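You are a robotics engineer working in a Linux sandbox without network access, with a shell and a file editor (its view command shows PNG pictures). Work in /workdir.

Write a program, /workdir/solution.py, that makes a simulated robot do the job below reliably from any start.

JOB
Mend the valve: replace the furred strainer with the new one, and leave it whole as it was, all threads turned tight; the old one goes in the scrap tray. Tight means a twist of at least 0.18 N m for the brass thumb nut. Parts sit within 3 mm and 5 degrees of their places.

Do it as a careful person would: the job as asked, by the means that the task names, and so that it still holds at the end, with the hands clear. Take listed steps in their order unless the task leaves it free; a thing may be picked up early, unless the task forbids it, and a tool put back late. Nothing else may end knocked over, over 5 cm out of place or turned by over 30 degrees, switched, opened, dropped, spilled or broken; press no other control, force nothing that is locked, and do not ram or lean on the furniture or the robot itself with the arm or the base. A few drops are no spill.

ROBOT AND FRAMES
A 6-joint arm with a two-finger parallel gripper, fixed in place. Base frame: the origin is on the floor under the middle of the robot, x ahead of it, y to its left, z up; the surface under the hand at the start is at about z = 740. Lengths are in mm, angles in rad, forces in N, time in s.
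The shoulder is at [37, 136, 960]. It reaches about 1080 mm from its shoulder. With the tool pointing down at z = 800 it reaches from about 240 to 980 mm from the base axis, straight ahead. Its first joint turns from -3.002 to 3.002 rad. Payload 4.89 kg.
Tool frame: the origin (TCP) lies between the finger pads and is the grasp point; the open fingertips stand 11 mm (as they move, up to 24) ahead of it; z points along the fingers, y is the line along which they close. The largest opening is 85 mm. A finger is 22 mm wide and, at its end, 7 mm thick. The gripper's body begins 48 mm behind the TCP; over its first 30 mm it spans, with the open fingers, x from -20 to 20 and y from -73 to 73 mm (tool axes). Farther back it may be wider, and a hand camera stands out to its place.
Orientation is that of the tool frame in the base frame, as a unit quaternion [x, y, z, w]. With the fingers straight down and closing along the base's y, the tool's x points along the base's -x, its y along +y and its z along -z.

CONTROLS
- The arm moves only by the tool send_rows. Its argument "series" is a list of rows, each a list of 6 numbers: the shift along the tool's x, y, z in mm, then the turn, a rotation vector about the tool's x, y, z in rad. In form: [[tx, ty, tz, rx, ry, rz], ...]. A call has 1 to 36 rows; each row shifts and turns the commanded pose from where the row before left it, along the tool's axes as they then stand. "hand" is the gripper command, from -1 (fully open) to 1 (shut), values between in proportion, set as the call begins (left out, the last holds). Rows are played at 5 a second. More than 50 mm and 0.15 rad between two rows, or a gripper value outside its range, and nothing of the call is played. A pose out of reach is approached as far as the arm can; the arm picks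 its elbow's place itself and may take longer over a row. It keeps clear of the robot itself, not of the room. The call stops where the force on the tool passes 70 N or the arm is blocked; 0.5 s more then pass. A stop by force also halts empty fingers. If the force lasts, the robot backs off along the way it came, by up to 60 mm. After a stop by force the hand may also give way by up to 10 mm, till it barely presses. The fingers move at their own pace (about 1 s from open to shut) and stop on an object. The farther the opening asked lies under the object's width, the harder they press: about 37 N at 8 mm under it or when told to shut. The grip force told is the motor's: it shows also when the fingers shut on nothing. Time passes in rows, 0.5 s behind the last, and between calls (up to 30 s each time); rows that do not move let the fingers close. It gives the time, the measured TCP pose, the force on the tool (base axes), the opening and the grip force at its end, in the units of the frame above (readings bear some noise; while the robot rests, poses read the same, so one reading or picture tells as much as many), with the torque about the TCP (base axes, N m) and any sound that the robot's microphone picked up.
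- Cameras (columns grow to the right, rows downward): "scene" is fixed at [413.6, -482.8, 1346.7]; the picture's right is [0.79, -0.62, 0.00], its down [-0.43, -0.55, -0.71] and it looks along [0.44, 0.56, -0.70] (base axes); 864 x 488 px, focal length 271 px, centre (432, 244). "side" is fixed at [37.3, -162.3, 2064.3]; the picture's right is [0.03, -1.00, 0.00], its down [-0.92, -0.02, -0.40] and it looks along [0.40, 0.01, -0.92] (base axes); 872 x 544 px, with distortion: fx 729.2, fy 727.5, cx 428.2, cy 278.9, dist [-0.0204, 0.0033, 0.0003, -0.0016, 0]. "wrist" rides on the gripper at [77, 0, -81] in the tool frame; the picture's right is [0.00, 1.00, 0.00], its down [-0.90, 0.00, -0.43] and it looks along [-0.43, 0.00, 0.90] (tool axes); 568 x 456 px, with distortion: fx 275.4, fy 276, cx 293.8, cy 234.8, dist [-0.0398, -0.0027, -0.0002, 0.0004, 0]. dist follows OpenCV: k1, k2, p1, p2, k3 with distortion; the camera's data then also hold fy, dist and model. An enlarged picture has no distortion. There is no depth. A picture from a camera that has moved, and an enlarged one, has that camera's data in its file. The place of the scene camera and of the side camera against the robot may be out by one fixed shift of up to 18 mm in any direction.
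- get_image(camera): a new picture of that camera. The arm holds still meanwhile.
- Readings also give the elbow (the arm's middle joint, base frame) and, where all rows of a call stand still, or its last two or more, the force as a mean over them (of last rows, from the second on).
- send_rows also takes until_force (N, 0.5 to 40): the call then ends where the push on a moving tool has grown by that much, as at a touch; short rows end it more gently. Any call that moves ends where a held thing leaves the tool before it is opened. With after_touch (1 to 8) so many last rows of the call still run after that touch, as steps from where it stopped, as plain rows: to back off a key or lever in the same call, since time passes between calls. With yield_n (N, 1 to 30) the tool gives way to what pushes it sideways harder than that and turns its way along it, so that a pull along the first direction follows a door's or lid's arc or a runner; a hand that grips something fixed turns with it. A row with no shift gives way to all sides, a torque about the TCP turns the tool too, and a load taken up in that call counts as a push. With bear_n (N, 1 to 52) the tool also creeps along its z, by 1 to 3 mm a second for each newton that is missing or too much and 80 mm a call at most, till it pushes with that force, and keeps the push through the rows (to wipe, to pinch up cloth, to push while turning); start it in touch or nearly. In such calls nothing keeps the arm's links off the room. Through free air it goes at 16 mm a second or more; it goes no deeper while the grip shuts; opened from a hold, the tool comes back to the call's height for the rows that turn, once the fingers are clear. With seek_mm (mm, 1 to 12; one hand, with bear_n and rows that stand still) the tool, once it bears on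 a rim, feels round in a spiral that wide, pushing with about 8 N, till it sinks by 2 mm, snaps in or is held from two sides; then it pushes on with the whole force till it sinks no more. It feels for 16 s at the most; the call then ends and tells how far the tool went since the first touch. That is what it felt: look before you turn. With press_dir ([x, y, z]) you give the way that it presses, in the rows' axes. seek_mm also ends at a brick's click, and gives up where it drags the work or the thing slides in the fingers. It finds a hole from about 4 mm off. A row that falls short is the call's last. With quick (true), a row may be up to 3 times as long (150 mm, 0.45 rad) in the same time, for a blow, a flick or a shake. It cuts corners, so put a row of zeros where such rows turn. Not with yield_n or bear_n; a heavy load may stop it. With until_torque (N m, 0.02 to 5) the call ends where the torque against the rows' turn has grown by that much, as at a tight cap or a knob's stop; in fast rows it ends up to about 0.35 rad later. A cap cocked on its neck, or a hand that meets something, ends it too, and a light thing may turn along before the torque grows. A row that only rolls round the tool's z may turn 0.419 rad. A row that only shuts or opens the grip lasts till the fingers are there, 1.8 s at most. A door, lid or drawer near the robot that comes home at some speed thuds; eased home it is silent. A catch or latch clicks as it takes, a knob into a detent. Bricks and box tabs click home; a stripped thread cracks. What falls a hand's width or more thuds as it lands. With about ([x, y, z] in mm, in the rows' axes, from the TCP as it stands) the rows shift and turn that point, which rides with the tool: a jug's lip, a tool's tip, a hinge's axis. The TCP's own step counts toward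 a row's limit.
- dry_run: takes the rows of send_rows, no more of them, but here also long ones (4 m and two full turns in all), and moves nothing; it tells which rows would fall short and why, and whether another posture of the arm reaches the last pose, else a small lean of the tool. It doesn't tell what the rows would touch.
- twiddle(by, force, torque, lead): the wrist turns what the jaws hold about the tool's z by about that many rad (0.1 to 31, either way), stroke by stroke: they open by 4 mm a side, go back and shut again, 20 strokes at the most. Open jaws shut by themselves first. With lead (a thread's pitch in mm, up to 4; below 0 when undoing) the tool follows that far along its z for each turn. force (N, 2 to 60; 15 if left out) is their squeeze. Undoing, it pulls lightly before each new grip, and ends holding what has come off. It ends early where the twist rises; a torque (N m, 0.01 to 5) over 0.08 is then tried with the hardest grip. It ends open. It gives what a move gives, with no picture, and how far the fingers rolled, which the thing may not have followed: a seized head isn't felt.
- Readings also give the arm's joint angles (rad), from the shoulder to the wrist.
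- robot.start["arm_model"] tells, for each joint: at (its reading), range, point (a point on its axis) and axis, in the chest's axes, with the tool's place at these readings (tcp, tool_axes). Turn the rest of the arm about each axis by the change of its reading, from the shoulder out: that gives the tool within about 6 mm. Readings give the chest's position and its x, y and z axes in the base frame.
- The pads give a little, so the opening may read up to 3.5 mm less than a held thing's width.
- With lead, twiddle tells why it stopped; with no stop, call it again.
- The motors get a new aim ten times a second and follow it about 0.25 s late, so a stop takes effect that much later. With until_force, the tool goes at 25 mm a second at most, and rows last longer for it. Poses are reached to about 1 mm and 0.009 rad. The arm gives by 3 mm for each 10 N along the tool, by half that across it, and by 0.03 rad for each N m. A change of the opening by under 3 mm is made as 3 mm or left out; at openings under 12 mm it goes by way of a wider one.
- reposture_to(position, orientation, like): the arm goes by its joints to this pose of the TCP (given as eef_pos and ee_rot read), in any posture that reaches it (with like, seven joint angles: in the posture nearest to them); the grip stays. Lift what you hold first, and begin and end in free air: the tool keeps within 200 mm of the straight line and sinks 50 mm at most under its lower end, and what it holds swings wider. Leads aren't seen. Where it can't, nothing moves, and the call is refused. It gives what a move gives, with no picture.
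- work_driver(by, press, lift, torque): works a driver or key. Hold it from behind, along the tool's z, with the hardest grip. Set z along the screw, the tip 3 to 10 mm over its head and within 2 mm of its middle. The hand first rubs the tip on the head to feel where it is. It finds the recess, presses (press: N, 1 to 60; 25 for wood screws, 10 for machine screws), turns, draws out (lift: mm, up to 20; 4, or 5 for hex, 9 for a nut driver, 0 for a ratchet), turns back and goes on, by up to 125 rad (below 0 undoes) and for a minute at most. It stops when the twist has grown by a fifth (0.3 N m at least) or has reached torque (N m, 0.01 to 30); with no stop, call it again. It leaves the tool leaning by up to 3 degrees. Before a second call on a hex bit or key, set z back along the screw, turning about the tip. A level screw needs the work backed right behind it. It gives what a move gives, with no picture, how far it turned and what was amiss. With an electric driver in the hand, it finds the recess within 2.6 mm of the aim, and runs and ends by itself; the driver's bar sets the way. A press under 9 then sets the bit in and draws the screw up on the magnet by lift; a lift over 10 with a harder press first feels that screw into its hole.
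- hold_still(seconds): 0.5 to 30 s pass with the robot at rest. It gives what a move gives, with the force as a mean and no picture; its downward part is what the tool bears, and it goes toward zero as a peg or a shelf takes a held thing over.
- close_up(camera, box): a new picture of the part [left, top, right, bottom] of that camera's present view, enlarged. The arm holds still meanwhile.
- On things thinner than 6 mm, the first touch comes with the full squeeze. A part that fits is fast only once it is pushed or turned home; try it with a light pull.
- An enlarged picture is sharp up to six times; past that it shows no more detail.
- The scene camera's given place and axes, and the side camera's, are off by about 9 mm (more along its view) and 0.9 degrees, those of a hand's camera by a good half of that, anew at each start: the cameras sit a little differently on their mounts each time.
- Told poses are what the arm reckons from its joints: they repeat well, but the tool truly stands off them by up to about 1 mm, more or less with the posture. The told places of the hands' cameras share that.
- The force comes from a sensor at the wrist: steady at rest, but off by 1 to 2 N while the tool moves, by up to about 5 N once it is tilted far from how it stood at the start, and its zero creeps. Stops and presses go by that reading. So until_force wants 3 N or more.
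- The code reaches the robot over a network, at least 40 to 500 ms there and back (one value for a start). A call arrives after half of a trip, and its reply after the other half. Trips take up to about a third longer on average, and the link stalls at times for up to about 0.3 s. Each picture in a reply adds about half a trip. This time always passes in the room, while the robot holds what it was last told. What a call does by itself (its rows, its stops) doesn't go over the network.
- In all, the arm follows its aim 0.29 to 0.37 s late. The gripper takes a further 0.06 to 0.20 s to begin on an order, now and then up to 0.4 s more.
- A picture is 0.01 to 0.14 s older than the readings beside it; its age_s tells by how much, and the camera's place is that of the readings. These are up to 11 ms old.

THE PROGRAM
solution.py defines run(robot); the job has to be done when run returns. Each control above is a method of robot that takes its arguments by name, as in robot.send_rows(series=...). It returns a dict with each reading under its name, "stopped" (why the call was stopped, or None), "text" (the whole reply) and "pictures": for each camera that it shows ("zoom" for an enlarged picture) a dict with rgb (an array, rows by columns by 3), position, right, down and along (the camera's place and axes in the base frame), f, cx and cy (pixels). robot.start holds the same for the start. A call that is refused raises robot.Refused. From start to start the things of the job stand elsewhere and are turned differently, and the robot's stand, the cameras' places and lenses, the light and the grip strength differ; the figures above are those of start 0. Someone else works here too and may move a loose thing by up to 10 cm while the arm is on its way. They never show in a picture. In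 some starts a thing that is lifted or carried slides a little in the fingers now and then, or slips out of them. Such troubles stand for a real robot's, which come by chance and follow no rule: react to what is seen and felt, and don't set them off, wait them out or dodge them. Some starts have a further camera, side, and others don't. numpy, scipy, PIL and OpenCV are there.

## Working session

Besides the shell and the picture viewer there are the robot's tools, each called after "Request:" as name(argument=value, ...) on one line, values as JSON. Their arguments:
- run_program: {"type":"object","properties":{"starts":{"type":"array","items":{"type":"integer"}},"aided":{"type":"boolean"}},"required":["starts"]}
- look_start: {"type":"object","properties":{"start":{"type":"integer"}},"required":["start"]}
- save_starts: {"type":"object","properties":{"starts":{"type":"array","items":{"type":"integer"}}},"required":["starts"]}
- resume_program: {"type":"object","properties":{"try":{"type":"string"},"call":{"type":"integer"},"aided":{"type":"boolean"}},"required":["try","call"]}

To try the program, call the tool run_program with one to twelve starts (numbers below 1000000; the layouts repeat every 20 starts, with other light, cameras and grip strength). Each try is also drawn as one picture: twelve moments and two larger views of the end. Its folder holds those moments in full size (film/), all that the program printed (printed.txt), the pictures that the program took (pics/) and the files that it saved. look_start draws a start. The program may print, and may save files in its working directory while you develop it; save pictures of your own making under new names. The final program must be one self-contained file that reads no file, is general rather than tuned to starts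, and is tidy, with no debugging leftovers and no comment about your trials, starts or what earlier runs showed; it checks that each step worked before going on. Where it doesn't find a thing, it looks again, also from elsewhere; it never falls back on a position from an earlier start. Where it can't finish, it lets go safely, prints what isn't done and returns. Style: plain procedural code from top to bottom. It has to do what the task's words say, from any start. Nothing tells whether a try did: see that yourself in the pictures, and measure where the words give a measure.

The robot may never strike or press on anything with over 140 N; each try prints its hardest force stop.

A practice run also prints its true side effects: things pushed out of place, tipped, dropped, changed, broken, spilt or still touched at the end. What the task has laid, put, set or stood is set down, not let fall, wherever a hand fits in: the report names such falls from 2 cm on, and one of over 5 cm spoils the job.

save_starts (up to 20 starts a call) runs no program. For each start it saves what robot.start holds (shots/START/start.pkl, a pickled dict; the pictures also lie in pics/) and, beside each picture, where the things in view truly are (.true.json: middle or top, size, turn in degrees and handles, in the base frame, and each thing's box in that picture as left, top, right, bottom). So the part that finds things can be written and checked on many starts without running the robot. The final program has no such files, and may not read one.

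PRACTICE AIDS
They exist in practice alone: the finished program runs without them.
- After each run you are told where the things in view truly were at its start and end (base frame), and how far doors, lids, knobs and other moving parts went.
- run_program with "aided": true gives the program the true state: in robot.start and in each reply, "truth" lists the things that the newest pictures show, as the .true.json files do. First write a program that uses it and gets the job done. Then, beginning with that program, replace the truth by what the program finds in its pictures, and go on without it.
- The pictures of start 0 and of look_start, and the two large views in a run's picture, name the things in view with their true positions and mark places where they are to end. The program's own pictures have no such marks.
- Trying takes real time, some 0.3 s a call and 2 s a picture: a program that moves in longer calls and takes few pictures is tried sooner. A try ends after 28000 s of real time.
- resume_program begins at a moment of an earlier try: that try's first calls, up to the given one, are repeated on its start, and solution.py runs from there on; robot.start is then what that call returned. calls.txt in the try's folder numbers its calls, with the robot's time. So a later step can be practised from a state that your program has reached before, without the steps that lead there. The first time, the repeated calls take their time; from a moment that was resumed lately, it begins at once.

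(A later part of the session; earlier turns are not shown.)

```bash
cd /workdir && sed -n 420,820p dev/main.py
```

```text
    scale = max(mm_per_pixel(view, near), 0.05)
    spots = dark_spots(view.grey, scale)
    count, crowd = connected_components(flat_distance(spots[:, None], spots) * scale < 10)
    found = [make_blob(view, spots[crowd == index], near[2], of_nozzles=True)
             for index in range(count) if np.sum(crowd == index) >= 24]
    return [blob for blob in found if 20 < blob.size < 90]


def outline_misses(points, blob):
    """By how many mm an outline reaches beyond a model's points, in every direction."""
    reaches = [(pixels @ DIRECTIONS.T).max(axis=0) for pixels in (blob.hull, project(blob.view, points))]
    return (reaches[0] - reaches[1]) * mm_per_pixel(blob.view, points.mean(axis=0))


# ---------------------------------------------------------------- finding the valve

def valve_candidates(views):
    """Places within reach where a blue ring carries something of brass, the likeliest first."""
    found = []
    for view in views:
        brass = colour_mask(view, BRASS).astype(np.float32)
        ahead = on_level(view, view.middle, world.table + 120)
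        for blob in blobs(view, BLUE, ahead, 20, 110):
            nut = level_grid(on_level(view, blob.pixel, world.table + 122) + 28 * UP, 30, 2)
            if 300 < flat_distance(blob.point, BASE) < 1000 and sample(view, brass, nut).mean() > 0.02:
                found.append(at_height(blob.point, FACE_TOP))
    found.sort(key=lambda point, every=np.array(found): -np.sum(flat_distance(every, point) < 60))
    return [point for i, point in enumerate(found) if all(flat_distance(point, other) > 40 for other in found[:i])]


def nozzles(view, near, half):
    """The spray face's nozzles: their pixels, the radius of the circle of each, and the face's middle."""
    cell = 0.25
    grid = level_grid(near, half, cell)
    grey = sample(view, view.grey, grid)
    around = cv2.morphologyEx(cv2.GaussianBlur(grey, (0, 0), 1), cv2.MORPH_CLOSE, disc_kernel(4 / cell))
    _, _, stats, middles = cv2.connectedComponentsWithStats((grey < 0.72 * around).astype(np.uint8))
    width, height, area = (stats[:, 2:5] * [cell, cell, cell ** 2]).T
    round_spots = (area > 1.2) & (area < 8) & (abs(np.log(width / height)) < 0.35) & (area > 0.62 * width * height)
    spots = grid[0, 0, :2] + middles[round_spots] * cell
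    if len(spots) < 20:
        return None
    close = flat_distance(spots[:, None], spots) < 50
    spots = spots[close[close.sum(axis=1).argmax()]]
    inner, outer = NOZZLE_RADII

    def radii(fit):
        return np.where(flat_distance(spots, fit) / fit[2] > (inner + outer) / 2, outer, inner)

    def misses(fit):
        return flat_distance(spots, fit) / fit[2] - radii(fit)

    fit = least_squares(lambda fit: flat_distance(spots, fit) - 19.7 * fit[2], [*np.median(spots, axis=0), 1],
                        loss="cauchy", f_scale=3).x
    fit = least_squares(misses, fit, loss="cauchy", f_scale=0.7).x
    good = abs(misses(fit)) < 0.6
    if good.sum() < 20 or not 0.75 < fit[2] < 1.3:
        return None
    return Record(view=view, pixels=project(view, np.c_[spots, np.full(len(spots), near[2])][good]),
                  radii=radii(fit)[good], centre=view.eye + ([*fit[:2], near[2]] - view.eye) / fit[2])


def confirm_valve(candidates):
    """Look closely at each candidate from high up. Returns the middle of the spray face, or None."""
    for point in candidates[:4]:
        yaw = easy_yaw(point)
        travel(viewpoint(point, yaw, OVERVIEW), yaw)
        seen = nozzles(look(point, 95), point, 90)
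        if seen:
            return seen.centre
    return None


def find_valve():
    face = confirm_valve(valve_candidates([make_view(picture) for picture in world.robot.start["pictures"].values()]))
    for bearing in (0, -0.6, 0.6, -1.2, 1.2):
        if face is None:
            travel(at_height(500 * heading(bearing), OVERVIEW + 40), bearing)
            face = confirm_valve(valve_candidates([look()]))
    if face is None:
        raise Unfinished("the valve was not found")
    world.valve, world.table = face, face[2] - FACE_TOP


def solve_mount(sightings):
    """Fit the hand camera's error and the valve's axis to several sightings of the nozzles."""
    def misses(fit):
        rings = [flat_distance(on_level(remounted(seen.view, fit), seen.pixels, world.table + FACE_TOP), fit[6:])
                 - seen.radii for seen in sightings]
        return np.r_[np.concatenate(rings), fit[:3] / 100, fit[3:6] * 2]

    solution = least_squares(misses, np.r_[np.zeros(6), world.valve[:2]], loss="soft_l1", f_scale=0.2)
    if np.median(abs(solution.fun)) > 0.3:
        raise Unfinished("the views of the valve do not agree")
    world.mount, world.valve = solution.x[:6], at_height(solution.x[6:], FACE_TOP)


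def calibrate():
    """Measure the valve's axis and the hand camera's mount from all sides, and the height by touch."""
    middle = easy_yaw(world.valve)
    sightings = []
    for turn, height, aside in ((0, 320, 60), (1.6, 260, -30), (2.0, 205, 0), (0, 200, 0), (-2.0, 205, 0),
                                (-1.6, 290, 30), (0, 250, -40)):
        yaw = middle + turn
        move(at_height(world.valve + aside * heading(yaw + np.pi / 2), height), yaw)
        sightings.append(nozzles(look(world.valve, 50), world.valve, 48))
    sightings = [seen for seen in sightings if seen]
    if len(sightings) < 4:
        raise Unfinished("the spray face could not be measured")
    solve_mount(sightings)
    set_jaws(0)
    move(at_height(world.valve, NUT_TOP + fingertip(0) + 18), middle)
    touch = feel_down(36, 4, step=1)
    if touch is None:
        raise Unfinished("the nut was not felt on the valve")
    world.table = touch - fingertip(0) - NUT_TOP
    rise()
    set_jaws(85)
    solve_mount(sightings)
    for name in (NUT, FACE, RING, DISC, OLD):
        world.places[name] = seated_place(name)


def seated_place(name):
    return at_height(world.valve, PARTS[name].seat + PARTS[name].height / 2), UP


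# ---------------------------------------------------------------- the surroundings

def overview(stations):
    """Wide views from high up; a station is (forward, left) from the valve and the hand's tilt."""
    yaw = easy_yaw(world.valve)
    bearing = np.arctan2(world.valve[1], world.valve[0])
    views = []
    for forward, left, tilt in stations:
        point = world.valve + forward * heading(bearing) + left * heading(bearing + np.pi / 2)
        travel(at_height(point, OVERVIEW), yaw, tilt)
        views.append(look())
    return views


def find_card(views):
    """Points covering the leaflet, the leaning plane on which the print seen in several views lies."""
    sift = cv2.SIFT_create(contrastThreshold=0.02)
    features = [(view, *sift.detectAndCompute(np.clip(view.grey * 190, 0, 255).astype(np.uint8), None))
                for view in views]
    points = [np.zeros((0, 3))]
    for (first, keys_a, marks_a), (second, keys_b, marks_b) in combinations(features, 2):
        if min(len(keys_a), len(keys_b)) > 2:
            matches = [a for a, b in cv2.BFMatcher().knnMatch(marks_a, marks_b, k=2) if a.distance < 0.8 * b.distance]
            met, gap = triangulate(first, np.reshape([keys_a[m.queryIdx].pt for m in matches], (-1, 2)),
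                                   second, np.reshape([keys_b[m.trainIdx].pt for m in matches], (-1, 2)))
            points.append(met[gap < 3])
    points = np.vstack(points)
    height, away = points[:, 2] - world.table, flat_distance(points, world.valve)
    points = points[(height > 12) & (height < CARD_HEIGHT + 20) & (away > 70) & (away < 600)]
    best = points[:0]
    for a, b, c in np.random.default_rng(0).choice(points, (1500, 3)) if len(points) else []:
        normal = np.cross(b - a, c - a)
        normal /= np.linalg.norm(normal) + 1e-9
        on_plane = points[abs((points - a) @ normal) < 4]
        if 0.3 < abs(normal[2]) < 0.8 and len(on_plane) > len(best):
            best = on_plane
    if len(best) < 20:
        return points[:0]
    middle = best.mean(axis=0)
    normal = np.linalg.svd(best - middle, full_matrices=False)[2][2]
    across = np.cross(normal, UP) / np.hypot(normal[0], normal[1])
    upward = np.cross(across, normal)
    offsets = np.sort((best - middle) @ across)
    left, right = min(offsets[-3] - CARD_WIDTH, offsets[2]), max(offsets[2] + CARD_WIDTH, offsets[-3])
    return np.array([middle + across * side + upward * (world.table + z - middle[2]) / upward[2]
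                     for side in np.arange(left, right + 12, 12) for z in range(0, CARD_HEIGHT + 1, 10)])


def tray_rim(x, y, yaw):
    """Points round the tray's rim, a square with rounded corners."""
    diagonal = (TRAY_WIDTH / 2 - TRAY_CORNER) * np.sqrt(2)
    corners = [diagonal * heading(side + np.pi / 4) + TRAY_CORNER * heading(side + bend)
               for side in yaw + np.arange(4) * np.pi / 2 for bend in (0, np.pi / 4, np.pi / 2)]
    sides = [np.linspace(a, b, int(np.linalg.norm(b - a) / 5) + 1, endpoint=False)
             for a, b in zip(corners, np.roll(corners, -1, axis=0))]
    return at_height([x, y], TRAY_RIM) + np.vstack(sides)


def tray_outline(views):
    """The rim of the red tray, from the view that fits it best, or None."""
    def misses(fit, blob):
        rim = tray_rim(*fit)
        return outline_misses(np.vstack([rim, rim - UP * (TRAY_RIM - 2)]), blob) + mm_per_pixel(blob.view, rim[0])

    fits = []
    for view in views:
        for blob in blobs(view, RED, on_level(view, view.middle, world.table + TRAY_RIM), 100, 200):
            middle, _, angle = cv2.minAreaRect(on_level(view, blob.hull, world.table + TRAY_RIM)[:, :2].astype(np.float32))
            if flat_distance(middle, world.valve) < 600:
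                fits.append(least_squares(misses, [*middle, np.radians(angle)], loss="soft_l1", args=(blob,)))
    best = min(fits, key=lambda fit: fit.cost, default=None)
    return tray_rim(*best.x) if best and np.mean(abs(best.fun)) < 3 else None


def find_tray():
    """Look at the tray where it was last seen, and else all round."""
    near = at_height(world.tray.mean(axis=0) if len(world.tray) else world.valve, TRAY_RIM)
    yaw = easy_yaw(near)
    travel(viewpoint(near, yaw, TRAVEL + 60), yaw)
    outline = tray_outline([look()])
    for left in (-250, 250, 0):
        if outline is None:
            outline = tray_outline(overview([(-160, left, 0)]))
    if outline is None:
        raise Unfinished("the scrap tray was not found")
    world.tray = outline


def map_table(views):
    """For a grid of places round the valve, how far the bare table reaches about each."""
    cell = 4
    grid = level_grid(at_height(world.valve, 0), MAPPED, cell)
    votes = np.zeros(grid.shape[:2])
    for view in views:
        rough = cv2.blur(abs(view.grey - cv2.blur(view.grey, (7, 7))), (5, 5))
        bare = (view.hsv[..., 1] < 0.12) & (view.grey > 0.6) & (rough < 0.025)
        votes += sample(view, bare.astype(np.float32), grid) > 0.9
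    room = distance_transform_edt(np.pad(votes >= 2, 1))[1:-1:3, 1:-1:3] * cell
    world.spots, world.room = grid[::3, ::3][room > 55], room[room > 55]


def survey():
    """Find the leaflet, the tray, the bare table and the new strainer."""
    views = overview([(-170, 130, 0.15), (-80, 110, -0.35), (-80, 0, -0.35), (-80, -110, -0.35), (-170, -130, 0.15),
                      (-190, 0, 0.15)])
    world.card = find_card(views)
    map_table(views)
    outline = tray_outline(views)
    if outline is None:
        find_tray()
    else:
        world.tray = outline
    world.places[NEW] = (at_height(world.valve, 10), UP)
    if not any(measure(NEW, point) for point in part_candidates(NEW, views)):
        search(NEW)


def free_spots(name):
    """Places at which to set a part down, best first.

    A good one is near the valve, clear of other things, in easy reach and not toward the table's near edge."""
    others = np.array([place[0] for other, place in world.places.items() if other != name] + world.blocked)
    gap = flat_distance(world.spots[:, None], others).min(axis=1)
    from_valve, from_base = flat_distance(world.spots, world.valve), flat_distance(world.spots, BASE)
    room = np.minimum(world.room, KDTree(np.vstack([world.card, world.tray])[:, :2]).query(world.spots[:, :2])[0])
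    toward_edge = flat_distance(world.valve, BASE) - from_base
    faults = np.maximum([470 - from_base, from_base - 800, 105 - room, 125 - gap, toward_edge / 4], 0).sum(axis=0)
    usable = (gap > 80) & (from_valve > 140) & (room > 55)
    return world.spots[usable][np.argsort((from_valve + 2 * faults)[usable])]


# ---------------------------------------------------------------- finding a part

def part_blobs(name, view, near):
    part = PARTS[name]
    coloured = blobs(view, part.colour, near, 0.6 * np.sqrt(part.width * part.height), 1.8 * part.width)
    return (nozzle_blobs(view, near) if name == FACE else []) + coloured


def model_points(name, centre, axis, blob):
    """The points of a part that make up this kind of outline."""
    if not blob.of_nozzles:
        return rim_points(name, centre, axis)
    facing = axis * np.sign(axis @ (blob.view.eye - centre))
    return circle(centre + facing * PARTS[name].height / 2, axis, NOZZLE_RADII[1] + EDGE_LOSS)


def part_candidates(name, views):
    """Places on the table where something of the part's colour and size shows, nearest to its last place first."""
    last = at_height(world.places[name][0], PARTS[name].height / 2)
    found = [blob.point for view in views for blob in part_blobs(name, view, last)
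             if flat_distance(blob.point, world.valve) < 520 and sight_gap(world.card, view.eye, blob.point) > 9
             and sight_gap(np.array([place[0] for other, place in world.places.items() if other != name]),
                           view.eye, blob.point) > 14]
    found.sort(key=lambda point: flat_distance(point, last))
    return [point for i, point in enumerate(found) if all(flat_distance(point, other) > 50 for other in found[:i])][:4]


def fit_pose(name, seen, centre, axis, free):
    """Fit a part to its outlines, which may be a little swollen or shrunk.

    Free are 2 (x and y), 3 (and z) or 5 (and the axis) numbers of the pose."""
    sideways = circle(np.zeros(3), axis, 1, 4)[:2]

    def pose(fit):
        fit = np.r_[fit[1:], np.zeros(5 - free)]
        turned = axis + fit[3:] @ sideways
        return centre + fit[:3], turned / np.linalg.norm(turned)

    def misses(fit):
        beyond = np.concatenate([outline_misses(model_points(name, *pose(fit), blob), blob) for blob in seen])
        return np.r_[beyond + EDGE_LOSS - fit[0], 2 * fit[0]]

    solution = least_squares(misses, np.zeros(free + 1), loss="soft_l1", f_scale=0.3, max_nfev=40)
    return Record(place=pose(solution.x), error=np.mean(abs(solution.fun)) + max(abs(solution.x[0]) - 0.7, 0))


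def fit_part(name, seen, centre):
    """The pose that explains two outlines: standing if that will do, else leaning any way."""
    best = fit_pose(name, seen, centre, UP, 3)
    if name == NUT and best.place[0][2] < world.table + PARTS[NUT].height / 2 - 2:
        best = fit_pose(name, seen, centre, -UP, 3)
    if best.error > 0.35:
        axes = [UP] + [heading(yaw) * np.sin(lean) + UP * np.cos(lean)
                       for yaw in np.arange(0, 6, np.pi / 3) for lean in (0.7, 1.5)]
        leaning = min((fit_pose(name, seen, centre, axis, 5) for axis in axes), key=lambda fit: fit.error)
        if leaning.error < 0.6 * best.error:
            best = leaning
    return best


def viewing_yaws(name, point):
    """Two well-separated yaws from which nothing hides the point."""
    points = obstacles(name)
    points = points[(points[:, 2] > point[2] + 10) & (flat_distance(points, point) > 12)]
    middle, now = easy_yaw(point), yaw_and_tilt()[0]
    merit = {}
    for turn in np.arange(-2.6, 2.7, 0.2):
        eye = viewpoint(point, middle + turn) + attitude(middle + turn) @ world.camera.eye
        merit[turn] = min(sight_gap(points, eye, point), PARTS[name].width / 2 + 20) - abs(turn)
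    pair = max((pair for pair in combinations(merit, 2) if 1.7 < pair[1] - pair[0] < 3.7),
               key=lambda pair: merit[pair[0]] + merit[pair[1]])
    return sorted((middle + turn for turn in pair), key=lambda yaw: abs(yaw - now))


def on_card(point):
    """Whether a point lies on the leaflet, which has pictures of the parts."""
    return np.any(np.linalg.norm(world.card - point, axis=1) < 14)


def measure(name, near, centred=False):
    """Look for a part about a point from two sides and note its pose. Returns whether it was there."""
    seen = []
    for yaw in viewing_yaws(name, near):
        travel(viewpoint(near, yaw), yaw)
        seen.append([blob for blob in part_blobs(name, look(near, 125), near) if blob.whole][:4])
    fits = []
    for first, second in product(*seen):
        centre, gap = triangulate(first.view, first.pixel, second.view, second.pixel)
        if gap < 8 and -8 < centre[2] - world.table < 190 and flat_distance(first.view.eye, second.view.eye) > 50:
            fits.append(fit_part(name, [first, second], centre))
    best = min(fits, key=lambda fit: fit.error, default=None)
    if best is None or best.error > (0.6 if on_card(best.place[0]) else 1.8):
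        return False
    world.places[name] = best.place
    if not centred and np.linalg.norm(best.place[0] - near) > 30:
        return measure(name, best.place[0], centred=True)
    return True


def search(name):
    """Look for a part all over the work place."""
    for station in ((-150, 0, 0), (-100, 200, 0), (-100, -200, 0), (-250, 0, 0.3), (-20, 120, 0), (-20, -120, 0)):
        if any(measure(name, point) for point in part_candidates(name, overview([station]))):
            return
    raise Unfinished(f"the {name} was not found")


def locate(name):
    """Find a part anew: at its last place, on the valve or anywhere."""
    set_jaws(85)
    last = world.places[name][0]
    if measure(name, last):
        return
    if flat_distance(last, world.valve) > 100 or not measure(name, seated_place(name)[0]):
        search(name)


def lean(name, axis, upward=UP):
    """The angle by which a part's axis leans from a direction. Only the nut has a right way up."""
    cosine = np.clip(axis @ upward, -1, 1)
    return np.arccos(cosine if name == NUT else abs(cosine))


def stands_on_table(name):
    centre, axis = world.places[name]
    return lean(name, axis) < 0.1 and abs(centre[2] - world.table - PARTS[name].height / 2) < 2.5


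def is_seated(name):
    centre, axis = world.places[name]
    return lean(name, axis) < 0.1 and np.linalg.norm(centre - seated_place(name)[0]) < 3.5


def on_stud(name):
    centre = world.places[name][0]
    return flat_distance(centre, world.valve) < 25 and centre[2] > world.table + 100


# ---------------------------------------------------------------- picking up and setting down

def grip_position(name, centre, axis, axes):
    """The TCP's place for holding a part with the fingertips just short of its lower face."""
    part = PARTS[name]
```

```bash
cd /workdir && sed -n 820,1250p dev/main.py
```

```text
    part = PARTS[name]
    forward = axes[:, 2]
    lower = axis * np.sign(axis @ forward)
    slant = lower @ axes[:, 0]
    tips = centre + lower * (part.height / 2 - part.hold) - axes[:, 0] * 11 * np.clip(slant / 0.55, -1, 1)
    too_low = world.table + 1 - (tips[2] - 11 * abs(axes[2, 0]))
    return tips - forward * (fingertip(part.width) + max(too_low, 0) / -forward[2])


def plan_grip(name):
    """The yaw and tilt at which the hand best takes a part: clear of everything, and square to it if possible."""
    centre, axis = world.places[name]
    middle = easy_yaw(centre)
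    if on_stud(name) and abs(axis[2]) > 0.995:
        return middle, 0.0
    turns = np.linspace(-MAX_YAW, MAX_YAW, 57)
    turns = turns[abs(np.cos(turns + middle) * axis[1] - np.sin(turns + middle) * axis[0]) < 0.12]
    points = obstacles(name)
    points = points[flat_distance(points, centre) < 380]
    options = []
    for turn, tilt in product(turns, np.linspace(-MAX_TILT, MAX_TILT, 9)):
        axes = attitude(middle + turn, tilt)
        position = grip_position(name, centre, axis, axes)
        hover = position - HOVER * axes[:, 2]
        gap = min(clearance(points, point, axes, PARTS[name].width + JAW_SLACK)
                  for point in (position, hover, hover + 40 * UP, hover + 80 * UP))
        merit = (4 * min(gap, 5) + 0.25 * min(gap, 25) - 0.8 * abs(turn) - 10 * lean(name, axis, -axes[:, 2])
                 - 20 * abs(axis @ axes[:, 1]))
        options.append((merit, position, middle + turn, tilt, axes[:, 2]))
    failed = []
    for _, position, yaw, tilt, forward in sorted(options, key=lambda option: -option[0]):
        if all(np.linalg.norm(forward - other) > 0.15 for other in failed):
            if reachable(position, yaw, tilt):
                return yaw, tilt
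            failed.append(forward)
    raise Unfinished(f"the {name} lies out of reach")


def take_hold(name):
    """Shut the jaws on a part and note how it sits in them. Returns whether they hold it."""
    if not squeeze(name):
        let_go()
        return False
    position, axes = tool_pose()
    centre, axis = world.places[name]
    axis = axis @ axes if name == NUT or axis @ axes[:, 2] < 0 else -axis @ axes
    world.held = Record(name=name, centre=(centre - position) @ axes * [1, 0, 1], axis=axis)
    return True


def pick(name, check=True):
    """Take a part from its noted place, after a last close look. Returns whether it is in the hand."""
    centre, axis = world.places[name]
    if flat_distance(world.tray, centre).min() < 70:
        find_tray()
    yaw, tilt = plan_grip(name)
    axes = attitude(yaw, tilt)
    set_jaws(PARTS[name].width + JAW_SLACK)
    if not travel(grip_position(name, centre, axis, axes) - HOVER * axes[:, 2], yaw, tilt):
        return False
    if check and not on_stud(name):
        fits = [fit_pose(name, [blob], centre, axis, 2) for blob in part_blobs(name, look(centre, 55), centre)[:3]]
        best = min(fits, key=lambda fit: fit.error, default=None)
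        if best is None or best.error > 1.0 or flat_distance(best.place[0], centre) > 4:
            return False
        world.places[name] = centre, axis = best.place
    position = grip_position(name, centre, axis, axes)
    move(position - 22 * axes[:, 2], yaw, tilt, step=12)
    if not move(position, yaw, tilt, step=4, until_force=8):
        short = np.linalg.norm(tool_pose()[0] - position)
        send([[0, 0, -2 if short < 8 else -25, 0, 0, 0]])
        if short >= 8:
            return False
    return take_hold(name)


def resting_tilt():
    """The hand's tilt that stands the held part upright or, failing that, lays it on its side or its top.

    Also returns whether the part is then upright."""
    upright = np.arctan2(world.held.axis[0], -world.held.axis[2])
    quarters = max(np.ceil((abs(upright) - MAX_TILT - 0.3) / (np.pi / 2)), 0)
    return np.clip(upright - np.sign(upright) * quarters * np.pi / 2, -MAX_TILT, MAX_TILT), quarters == 0


def plan_set_down(spots, floor):
    """The first of the spots that the hand can reach freely: the part's middle there, the yaw and the tilt.

    A part that will not stand upright yet needs room to be taken again from the other side."""
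    held = world.held
    tilt, upright = resting_tilt()
    points = obstacles(held.name)
    for spot in spots:
        yaws = easy_yaw(spot) + np.array([1.6, -1.6, 0.8, -0.8, 0])
        for yaw in sorted(yaws, key=lambda yaw: abs(yaw - yaw_and_tilt()[0])) if upright else yaws:
            depth = -rim_points(held.name, np.zeros(3), attitude(yaw, tilt) @ held.axis)[:, 2].min()
            centre = at_height(spot, floor + depth)
            poses = [(centre - attitude(yaw, slope) @ held.centre, slope)
                     for slope in ([tilt] if upright else [tilt, -MAX_TILT, MAX_TILT])]
            if all(clearance(points, position + lift * UP, attitude(yaw, slope), PARTS[held.name].width + 14) > MARGIN
                   for position, slope in poses for lift in (0, 50, 100)) \
                    and all(reachable(position, yaw, slope) for position, slope in poses):
                return centre, yaw, tilt
    raise Unfinished(f"there is no room to set the {held.name} down")


def set_down(spots, floor=0):
    """Set the held part down at one of the spots. Returns whether it was let go there after a touch."""
    held = world.held
    centre, yaw, tilt = plan_set_down(spots, floor)
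    position = centre - attitude(yaw, tilt) @ held.centre
    touch = feel_down(28, 4) if carry(position + 14 * UP, yaw, tilt) else None
    if not world.held:
        return False
    if touch is None or touch > position[2] + 9:
        world.blocked.append(centre)
        return False
    world.places[held.name] = (centre, attitude(yaw, tilt) @ held.axis)
    let_go()
    return True


def park():
    """Set the held part down on the table, trying other spots while it is still held."""
    for _ in range(4):
        if world.held and set_down(free_spots(world.held.name)):
            return True
    if world.held:
        raise Unfinished(f"the {world.held.name} could not be set down")
    return False


def lower_onto_stud(name, rest):
    """Thread the held part onto the stud until its underside rests at this height. Returns whether it does."""
    yaw = np.clip(yaw_and_tilt()[0], easy_yaw(world.valve) - 2, easy_yaw(world.valve) + 2)
    seated = at_height(world.valve, rest + PARTS[name].height / 2) - attitude(yaw) @ world.held.centre
    if np.linalg.norm(tool_pose()[0] - seated) < 2:
        return True
    above = STUD_TOP + 6 - rest
    if not carry(seated + above * UP, yaw):
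        return False
    touch = feel_down(above + 9, 8)
    for _ in range(2):
        if world.held and touch is not None and touch > seated[2] + 2.5:
            send([STILL] * 10, bear_n=12, seek_mm=4)
            touch = tool_pose()[0][2]
    return bool(world.held) and touch is not None and touch <= seated[2] + 2.5


# ---------------------------------------------------------------- the nut

def grip_nut(turned_up, yaw):
    """Take a new hold of the nut, so many rad up from its seat. Returns the twist that the free wrist read."""
    world.held = None
    world.places[NUT] = (seated_place(NUT)[0] + UP * PITCH * np.clip(turned_up, 0, THREAD_TURN) / (2 * np.pi), UP)
    position = grip_position(NUT, *world.places[NUT], attitude(yaw))
    set_jaws(PARTS[NUT].width + JAW_SLACK)
    move(position + 5 * UP, yaw_and_tilt()[0])
    roll = yaw_and_tilt()[0] - yaw
    count = int(abs(roll) / 0.4) + 1
    send([[0, 0, 0, 0, 0, roll / count]] * count + [STILL])
    zero = world.reading["wrist_torque"][2] / 2
    move(position, yaw, step=3)
    zero += world.reading["wrist_torque"][2] / 2
    if not take_hold(NUT):
        raise Unfinished("the nut could not be gripped on the valve")
    return zero


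def turn_nut(angle, rows, **options):
    """Turn the nut, following its thread; a positive angle tightens. Returns how far the hand turned."""
    before = yaw_and_tilt()[0]
    send([[0, 0, PITCH * angle / rows / (2 * np.pi), 0, 0, angle / rows]] * rows, **options)
    return before - yaw_and_tilt()[0]


def nut_is_free():
    """Try the nut with a light pull."""
    start = tool_pose()[0]
    stopped = send([[0, 0, -2, 0, 0, 0]] * 5, until_force=7)
    return not world.held or (not stopped and tool_pose()[0][2] > start[2] + 7)


def unscrew_nut(turned=0.0):
    """Undo the nut stroke by stroke until it comes away in the hand."""
    yaw = easy_yaw(world.valve) - 2
    travel(at_height(world.valve, TRAVEL), yaw)
    for _ in range(20):
        grip_nut(turned, yaw)
        turned -= turn_nut(-4, 12)
        if turned > 0.7 * THREAD_TURN and nut_is_free():
            return
    let_go()
    raise Unfinished("the nut did not come off")


def start_nut():
    """Set the held nut on the stud and turn it until the thread holds it. Returns the angle turned, or None."""
    for _ in range(2):
        if not world.held or not lower_onto_stud(NUT, PARTS[NUT].seat + PITCH * THREAD_TURN / (2 * np.pi)):
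            return None
        move(tool_pose()[0], easy_yaw(world.valve) + 2)
        turned = turn_nut(4, 20, until_torque=0.15)
        if not nut_is_free():
            return turned
    return None


def final_twist(zero):
    """Tighten in small steps, until the aim is felt or the pads slip. Returns the twist that two readings bear out."""
    twists = [0.0, 0.0]
    for _ in range(26):
        turn_nut(0.15, 1)
        twists.append(world.reading["wrist_torque"][2] - zero)
        twist = sorted(twists)[-2]
        if twist >= TIGHT_AIM or (twist >= TIGHT and max(twists[-8:]) < twist):
            break
    return twist


def tighten_nut(turned):
    """Run the started nut down until it bears, then tighten it. Returns the twist reached, in N m."""
    yaw = easy_yaw(world.valve) + 2
    twist, bears = 0.0, False
    for _ in range(18):
        zero = grip_nut(THREAD_TURN - turned, yaw)
        if bears:
            twist = final_twist(zero)
            bears = twist > 0.1
            if twist >= TIGHT:
                break
        else:
            turned += turn_nut(4, 20, until_torque=0.12)
            bears = bool(world.reading["stopped"])
    let_go()
    return twist


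# ---------------------------------------------------------------- the steps of the job

def take_off(name):
    """Bring a part from the valve to stand on the table."""
    for attempt in range(TRIES):
        if not ((world.held or pick(name, check=attempt % 3 < 2)) and park() and stands_on_table(name)):
            locate(name)
        if stands_on_table(name):
            return
    raise Unfinished(f"the {name} could not be taken off")


def in_tray(name):
    centre = world.places[name][0]
    inside = cv2.pointPolygonTest(world.tray[:, :2].astype(np.float32), (float(centre[0]), float(centre[1])), True)
    return inside > 15 and centre[2] < world.table + TRAY_RIM


def scrap(name):
    """Bring a part from the valve into the scrap tray."""
    find_tray()
    for attempt in range(TRIES):
        placed = pick(name, check=attempt % 3 < 2) and set_down([world.tray.mean(axis=0)], TRAY_FLOOR)
        park()
        locate(name)
        find_tray()
        if placed and in_tray(name):
            return
    raise Unfinished(f"the {name} could not be put in the tray")


def fetch(name):
    """Get a part into the hand, upright and square, setting it straight on the table first if need be."""
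    for attempt in range(TRIES):
        locate(name)
        if pick(name, check=attempt % 3 < 2):
            square = -world.held.axis[2] > 0.998 and abs(world.held.centre[0]) < 3
            if square and (stands_on_table(name) or on_stud(name)):
                return
            park()
    raise Unfinished(f"the {name} could not be picked up")


def put_on(name):
    """Bring a part onto its seat on the valve."""
    for _ in range(TRIES):
        fetch(name)
        if lower_onto_stud(name, PARTS[name].seat):
            world.places[name] = seated_place(name)
            let_go()
            return
        park()
    raise Unfinished(f"the {name} could not be seated")


def screw_on_nut():
    """Bring the nut onto the stud and tighten it down on the spray face."""
    for _ in range(TRIES):
        fetch(NUT)
        turned = start_nut()
        if turned is not None:
            twist = tighten_nut(turned)
            locate(NUT)
            if is_seated(NUT) and twist >= TIGHT:
                return
            if is_seated(NUT):
                raise Unfinished(f"the nut took a twist of only {twist:.2f} N m")
            unscrew_nut((world.places[NUT][0][2] - seated_place(NUT)[0][2]) * 2 * np.pi / PITCH)
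        park()
    raise Unfinished("the nut could not be screwed on")


def take_off_nut():
    unscrew_nut()
    if not world.held:
        locate(NUT)
    take_off(NUT)


def withdraw():
    """Set down whatever is still held and take the open hand up and away."""
    if world.held:
        try:
            park()
        except Unfinished:
            feel_down(min(tool_pose()[0][2] - world.table, 300), 5, step=9)
            let_go()
    rise(ABOVE_CARD)
    set_jaws(85)


def run(robot):
    vars(world).update(robot=robot, reading=robot.start, table=740.0, valve=None, mount=np.zeros(6), held=None,
                       places={}, card=np.zeros((0, 3)), tray=np.zeros((0, 3)), blocked=[])
    position, axes = tool_pose()
    world.camera = make_view(robot.start["pictures"]["wrist"])
    world.camera.eye, world.camera.axes = (world.camera.eye - position) @ axes, world.camera.axes @ axes

    steps = [("find the valve", find_valve), ("measure the valve", calibrate), ("survey the table", survey),
             (f"take off the {NUT}", take_off_nut)]
    steps += [(f"take off the {name}", lambda name=name: take_off(name)) for name in (FACE, RING, DISC)]
    steps += [(f"scrap the {OLD}", lambda: scrap(OLD))]
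    steps += [(f"put on the {name}", lambda name=name: put_on(name)) for name in (NEW, DISC, RING, FACE)]
    steps += [(f"tighten the {NUT}", screw_on_nut)]
    for index, (_, step) in enumerate(steps):
        try:
            step()
        except (Unfinished, robot.Refused) as reason:
            print(f"Stopped: {reason}. Not done: " + ", ".join(label for label, _ in steps[index:]) + ".")
            break
    else:
        print("The valve is mended and its nut is tight; the furred strainer is in the scrap tray.")
    withdraw()
```

```bash
cd /workdir && cat dev/build.sh dev/tail.py dev/stress.py dev/mkres.py dev/b1.py dev/b2.py dev/b3.py dev/sum.sh dev/t10.py dev/ed.py; ls runs | tail -30
```

```text
#!/bin/bash
cd /workdir; cat dev/main.py dev/tail.py "$@" > solution.py; python3 -c "import ast;ast.parse(open('/workdir/solution.py').read())"


# ======================================================== development logging
import time as _time, traceback as _tb, pickle as _pk
np.set_printoptions(precision=2, suppress=True, linewidth=200)
_LOG = []; _T = {}; _N = [0]; _SNAP = {}
_TN = {NUT:'brass thumb nut', FACE:'spray face', RING:'blue bumper ring', DISC:'flow disc', OLD:'furred strainer', NEW:'new strainer'}
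def _log(*a):
    _LOG.append(f"[{_N[0]} t={world.reading['clock']:.0f}] " + ' '.join(str(x) for x in a))
class _Wrap:
    def __init__(s, r): s.r = r; s.start = r.start; s.Refused = r.Refused
    def __getattr__(s, k):
        f = getattr(s.r, k)
        def g(**kw):
            r = f(**kw); _N[0] += 1
            for o in r.get('truth') or []: _T[o['name']] = o
            st = r.get('stopped')
            if r.get('heard') or (st and 'until_force' not in kw and 'until_torque' not in kw) or (st and 'left the tool' in st):
                _log('   !!', k, {a: b for a, b in kw.items() if a != 'series'}, st, r.get('heard'), r.get('eef_pos'), r.get('ft_force'), r.get('opening'))
            if 'seek_mm' in kw: _log('   SEEK', st, r['eef_pos'], [l for l in r['text'].split('\n') if 'touch' in l or 'sank' in l])
            return r
        return g
def _tr(name):
    o = _T.get(_TN[name]); return '' if not o else f"truth {o['centre']} tilt {o['tilt']}"
def _spy(fn, after):
    f = globals()[fn]
    def g(*a, **k):
        t = _time.process_time(); r = f(*a, **k); s = after(r, *a, **k)
        if s is not None: _log(fn, *s, f'cpu={_time.process_time()-t:.1f}')
        return r
    globals()[fn] = g
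def _snap(r, *a):
    _SNAP[_N[0]] = _pk.dumps({k: v for k, v in vars(world).items() if k not in ('robot', 'reading')}); return a
_spy('valve_candidates', lambda r, *a: [np.round(r)])
_spy('find_valve', lambda r: [world.valve, _tr(NUT)])
_spy('nozzles', lambda r, *a: [len(r.radii), r.centre] if r else ['none'])
_spy('solve_mount', lambda r, *a: [world.mount[:3], np.degrees(world.mount[3:]), world.valve, round(world.table, 2)])
_spy('find_card', lambda r, *a: [len(r), r[0], r[-1]] if len(r) else ['NONE'])
_spy('tray_outline', lambda r, *a: [r.mean(0), _T.get('scrap tray', {}).get('top')] if r is not None else ['NONE'])
_spy('map_table', lambda r, *a: [len(world.spots)])
_spy('part_candidates', lambda r, n, *a: [n, np.round(r).tolist()])
_spy('fit_part', lambda r, n, *a: ['  ', n, *r.place, round(r.error, 2)])
_spy('fit_pose', lambda r, n, s, c, a, free: ['   hover', n, r.place[0] - c, round(r.error, 2), _tr(n)] if free == 2 else None)
_spy('measure', lambda r, n, near, **k: [n, r, near, _tr(n)])
_spy('plan_grip', lambda r, n: [n, round(r[0] - easy_yaw(world.places[n][0]), 2), round(r[1], 2)])
_spy('pick', lambda r, n, **k: [n, r, world.held and world.held.centre, world.reading['opening'], world.reading['finger_force'], _tr(n)])
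_spy('carry', lambda r, *a: [bool(r), world.reading['eef_pos'], round(yaw_and_tilt()[0] - easy_yaw(tool_pose()[0]), 2)])
_spy('feel_down', lambda r, *a, **k: [r, world.reading['ft_force']])
_spy('set_down', lambda r, *a: [r, tool_pose()[0]])
_spy('lower_onto_stud', lambda r, n, rest: [n, r, tool_pose()[0], world.held and round(tool_pose()[0][2] - world.held.centre[2] - PARTS[n].height / 2 - world.table - rest, 1), _tr(n)])
_spy('turn_nut', lambda r, *a, **k: [round(r, 2), world.reading['wrist_torque'], world.reading['ft_force'], world.reading['eef_pos'], bool(world.reading['stopped'])])
_spy('nut_is_free', lambda r: [r, world.reading['ft_force'], world.reading['eef_pos']])
_spy('tighten_nut', lambda r, *a: [r])
for _f in ('survey', 'take_off', 'scrap', 'put_on', 'screw_on_nut'): _spy(_f, _snap)
_run = run
def run(robot):
    try: _run(_Wrap(robot))
    except BaseException: print(_tb.format_exc()[-900:])
    open('log.txt', 'w').write('\n'.join(_LOG) + '\n'); _pk.dump(_SNAP, open('snap.pkl', 'wb'))

_follow = follow; _S = Record(n=0, rng=None)
def follow(poses, step, **o):
    if _S.rng is None: _S.rng = np.random.default_rng(int(abs(world.robot.start['eef_pos'][0]) * 1000 + world.robot.start['pictures']['wrist']['rgb'].sum()) + SEED)
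    g = _S.rng
    if world.held and step == 18 and len(poses) > 3 and _S.n < 5 and g.random() < P_DROP:
        _S.n += 1
        name = world.held.name; w = PARTS[name].width / 2
        kind = g.choice(KINDS)
        a = heading(g.uniform(0, 7))
        others = [p[0] for n, p in world.places.items() if n != name and not on_stud(n)]
        if kind == 'part' and not others: kind = 'tray'
        if kind == 'tray': spot = world.tray.mean(0) + a * g.uniform(0, 60 + w)
        elif kind == 'valve': spot = world.valve + a * (w + g.uniform(36, 55))
        elif kind == 'stud': spot = world.valve + a * g.uniform(0, 14)
        elif kind == 'part': spot = others[g.integers(len(others))] + a * g.uniform(10, 30 + w)
        else:
            foot = world.card[world.card[:, 2] < world.table + 5]; f = foot[flat_distance(foot, world.valve).argmin()]
            spot = f + (world.valve - f) / flat_distance(world.valve, f) * (w + g.uniform(0, 25))
        yaw = easy_yaw(spot) + (1.57 if kind == 'card' else 0); tilt = g.uniform(-0.5, 0.5) * (kind in ('tray', 'part')) * (g.random() < 0.5)
        if spot[0] ** 2 + spot[1] ** 2 < 460 ** 2: tilt = abs(tilt)
        goal = spot - attitude(yaw, tilt) @ world.held.centre
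        goal[2] = carrying_height(np.r_[goal, yaw, tilt], obstacles(name))
        n = _S.n; _S.n = 99; ok = _carry(goal, yaw, tilt); _S.n = n
        if not world.held: return False
        world.held = None; world.places[name] = (at_height(tool_pose()[0], 10), UP)
        send([STILL] * 5, hand=float(max(-1, 1 - 2 * (2 * w + 20) / 85)))
        _log('   !! STRESS', kind, name, np.round(spot[:2]), round(goal[2] - world.table), round(tilt, 2))
        return False
    return _follow(poses, step, **o)
_carry = carry
SEED = 1; P_DROP = 0.4; KINDS = ['tray', 'tray', 'valve', 'valve', 'part', 'card']
import sys,pickle,base64,zlib
# mkres.py run key bodyfile : solution.py that restores the snapshot and runs body(robot)
run,key,body=sys.argv[1:4]
S=pickle.load(open(f'/workdir/runs/{run}/snap.pkl','rb')); k=max(x for x in S if x<=int(key)); print('snapshots',sorted(S),'using',k)
w=pickle.loads(S[k]); c=w['camera']; c.hsv=None; c.grey=(c.grey*0).astype('uint8')
blob=base64.b64encode(zlib.compress(pickle.dumps(w))).decode()
open('/workdir/solution.py','w').write(open('/workdir/dev/main.py').read()+open('/workdir/dev/tail.py').read()+open(body).read()+f'''
def _run(robot):
    import base64,zlib
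    vars(world).update(_pk.loads(zlib.decompress(base64.b64decode("{blob}"))),robot=robot,reading=robot.start)
    body(robot)
''')
def body(robot):
    def rep(tag):
        r=world.reading; o=_T.get('brass thumb nut',{})
        _log(tag,'hand',round(np.degrees(yaw_and_tilt()[0]),1),'nut',o.get('yaw'),o.get('centre'),'T',r['wrist_torque'],'F',r['ft_force'],r['eef_pos'],r['opening'],r['finger_force'],r['stopped'] and r['stopped'][:40])
    yaw=easy_yaw(world.valve)+2
    grip_nut(2,yaw); rep('grip')
    for i in range(22):
        send([[0,0,0,0,0,0.15]]); rep('step')
    grip_nut(0,yaw); rep('grip')
    for i in range(14):
        send([[0,0,0,0,0,0.1]]+[STILL]*3); rep('step+still')
    grip_nut(0,yaw-2); rep('grip')
    for i in range(16):
        send([[0,0,0,0,0,-0.15]]); rep('undo')
def body(robot):
    cam=np.array(robot.start['pictures']['scene']['position']) if 'scene' in robot.start.get('pictures',{}) else None
    p=world.robot.get_image(camera='scene')['pictures']['scene']; sv=make_view(p); cam=sv.eye
    def show(name):
        carry(at_height(tool_pose()[0],330),*yaw_and_tilt())
        pos,ax=tool_pose(); q0=world.reading['ee_rot']; j0=world.reading.get('joint_angles') or world.reading.get('joint angles')
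        goal=np.array([520,0,1150.]); d=cam-goal; d/=np.linalg.norm(d)
        z=d-0.45*UP; z/=np.linalg.norm(z)
        for sgn in (1,-1):
            y=sgn*np.cross(UP,z); y/=np.linalg.norm(y); R=np.c_[np.cross(y,z),y,z]
            try:
                world.reading=world.robot.reposture_to(position=goal.tolist(),orientation=Rotation.from_matrix(R).as_quat().tolist()); break
            except robot.Refused as e: print(e)
        px=project(sv,goal+20*z)
        r=world.robot.close_up(camera='scene',box=[int(px[0]-50),int(px[1]-35),int(px[0]+50),int(px[1]+35)])
        cv2.imwrite('under_'+name.split()[1]+'.png',r['pictures']['zoom']['rgb'][...,::-1])
        world.reading=world.robot.reposture_to(position=pos.tolist(),orientation=q0,**({'like':j0} if j0 else {}))
        park()
    print([k for k in robot.start])
    for name in (FACE,RING,DISC):
        pick(name); show(name)
    locate(NEW); pick(NEW); show(NEW)
def body(robot):
    print(world.reading['eef_pos'], yaw_and_tilt(), easy_yaw(tool_pose()[0]), world.reading['joint angles'])
    move(at_height(tool_pose()[0], TRAVEL), *yaw_and_tilt(), step=30); print(world.reading['text'][:400])
    print(move(at_height(tool_pose()[0], TRAVEL), yaw_and_tilt()[0], step=10, until_force=12)); print(world.reading['text'][:400])
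#!/bin/bash
for d in /workdir/runs/$1_*; do echo "== $(basename $d) $(grep tighten_nut $d/log.txt | awk '{printf "%.2f ", $4}')"; grep -E '!!|SEEK|False' $d/log.txt | grep -v -E "turn_nut|nut_is_free|carry False|set_down False|lower_onto_stud.*False.*None|'hand'.*None thud" | sed -e 's/send_rows {} stopped in//; s/the held thing left the tool; the commanded pose is now the measured one/DROP/; s/cpu=.*//; s/\.0\([],]\)/\1/g' | awk '/measure/{k=$0; sub(/.*truth/,"",k); if(k==last){n++; next}; last=k} {if(n)print "      +" n " more"; n=0; print} END{if(n)print "      +" n " more"}' | cut -c1-150; done
from off import *
import sys
# replay logged measures: t10.py run name [show]
def replay(run,name,only_false=False,show=None,quiet=False):
    restore(run,-1)
    P=[f for f in pics(run) if 'zoom' in f]
    L=[l.split() for l in open(f'../runs/{run}/calls.txt')]
    done=set(); res=[]
    for l in open(f'../runs/{run}/log.txt'):
        g=re.match(r'\[(\d+) .*measure %s (\w+) \[(.*?)\] truth (\[.*?\]) tilt (\d+)'%name,l)
        if not g or g[1] in done: continue
        done.add(g[1]); near=np.array(g[3].split(),float); tr=np.array(eval(g[4]))
        if only_false and g[2]=='True': continue
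        k=sum(1 for x in L[:int(g[1])] if x[3]=='close_up')
        V=[view(f) for f in P[k-2:k]]
        seen=[[b for b in m.part_blobs(name,v,near) if b.whole][:4] for v in V]
        out=[]
        for a,b in m.product(*seen):
            c,gap=m.triangulate(a.view,a.pixel,b.view,b.pixel)
            if gap<8 and -8<c[2]-m.world.table<190:
                f=m.fit_part(name,[a,b],c); out.append((round(float(f.error),2),(f.place[0]-tr).round(1).tolist(),round(np.degrees(m.lean(name,f.place[1])))))
        out.sort(); res.append((run,g[1],g[2],int(g[5]),round(float(m.flat_distance(near,tr))),out[:1],[o[0] for o in out[1:4]]))
        if not quiet: print(*res[-1])
        if show is not None and len(show)<8:
            for f,s in zip(P[k-2:k],seen):
                im=cv2.imread(f)
                for b in s: cv2.polylines(im,[b.hull.astype(np.int32)],True,(0,0,255),1)
                show.append(im)
    return res
if __name__=='__main__':
    S=[]; replay(sys.argv[1],sys.argv[2],True,S)
    cv2.imwrite('../v/a.jpg',cv2.resize(np.vstack([np.hstack(S[:4]),np.hstack(S[4:8])]),None,fx=.7,fy=.7))
import re
class Ed:
    def __init__(s,p='/workdir/dev/main.py'): s.p=p; s.t=open(p).read()
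    def fn(s,name,new):
        m=re.search(r'^def %s\(.*?(?=^\S)'%name,s.t+'X',re.S|re.M)
        assert m,name
        s.t=s.t[:m.start()]+(new.strip('\n')+'\n\n\n' if new.strip() else '')+s.t[m.end():]
    def rep(s,a,b,n=1):
        assert s.t.count(a)==n,(a,s.t.count(a)); s.t=s.t.replace(a,b)
    def save(s): open(s.p,'w').write(s.t.rstrip('\n')+'\n')
024_start115
024_start116
024_start117
024_start118
025_start110
026_start119
026_start120
026_start121
026_start122
026_start123
026_start124
026_start125
026_start126
027_start127
027_start128
027_start129
027_start130
027_start131
027_start132
027_start133
027_start134
028_start127
029_start135
029_start136
029_start137
029_start138
029_start139
029_start140
029_start143
029_start147
```

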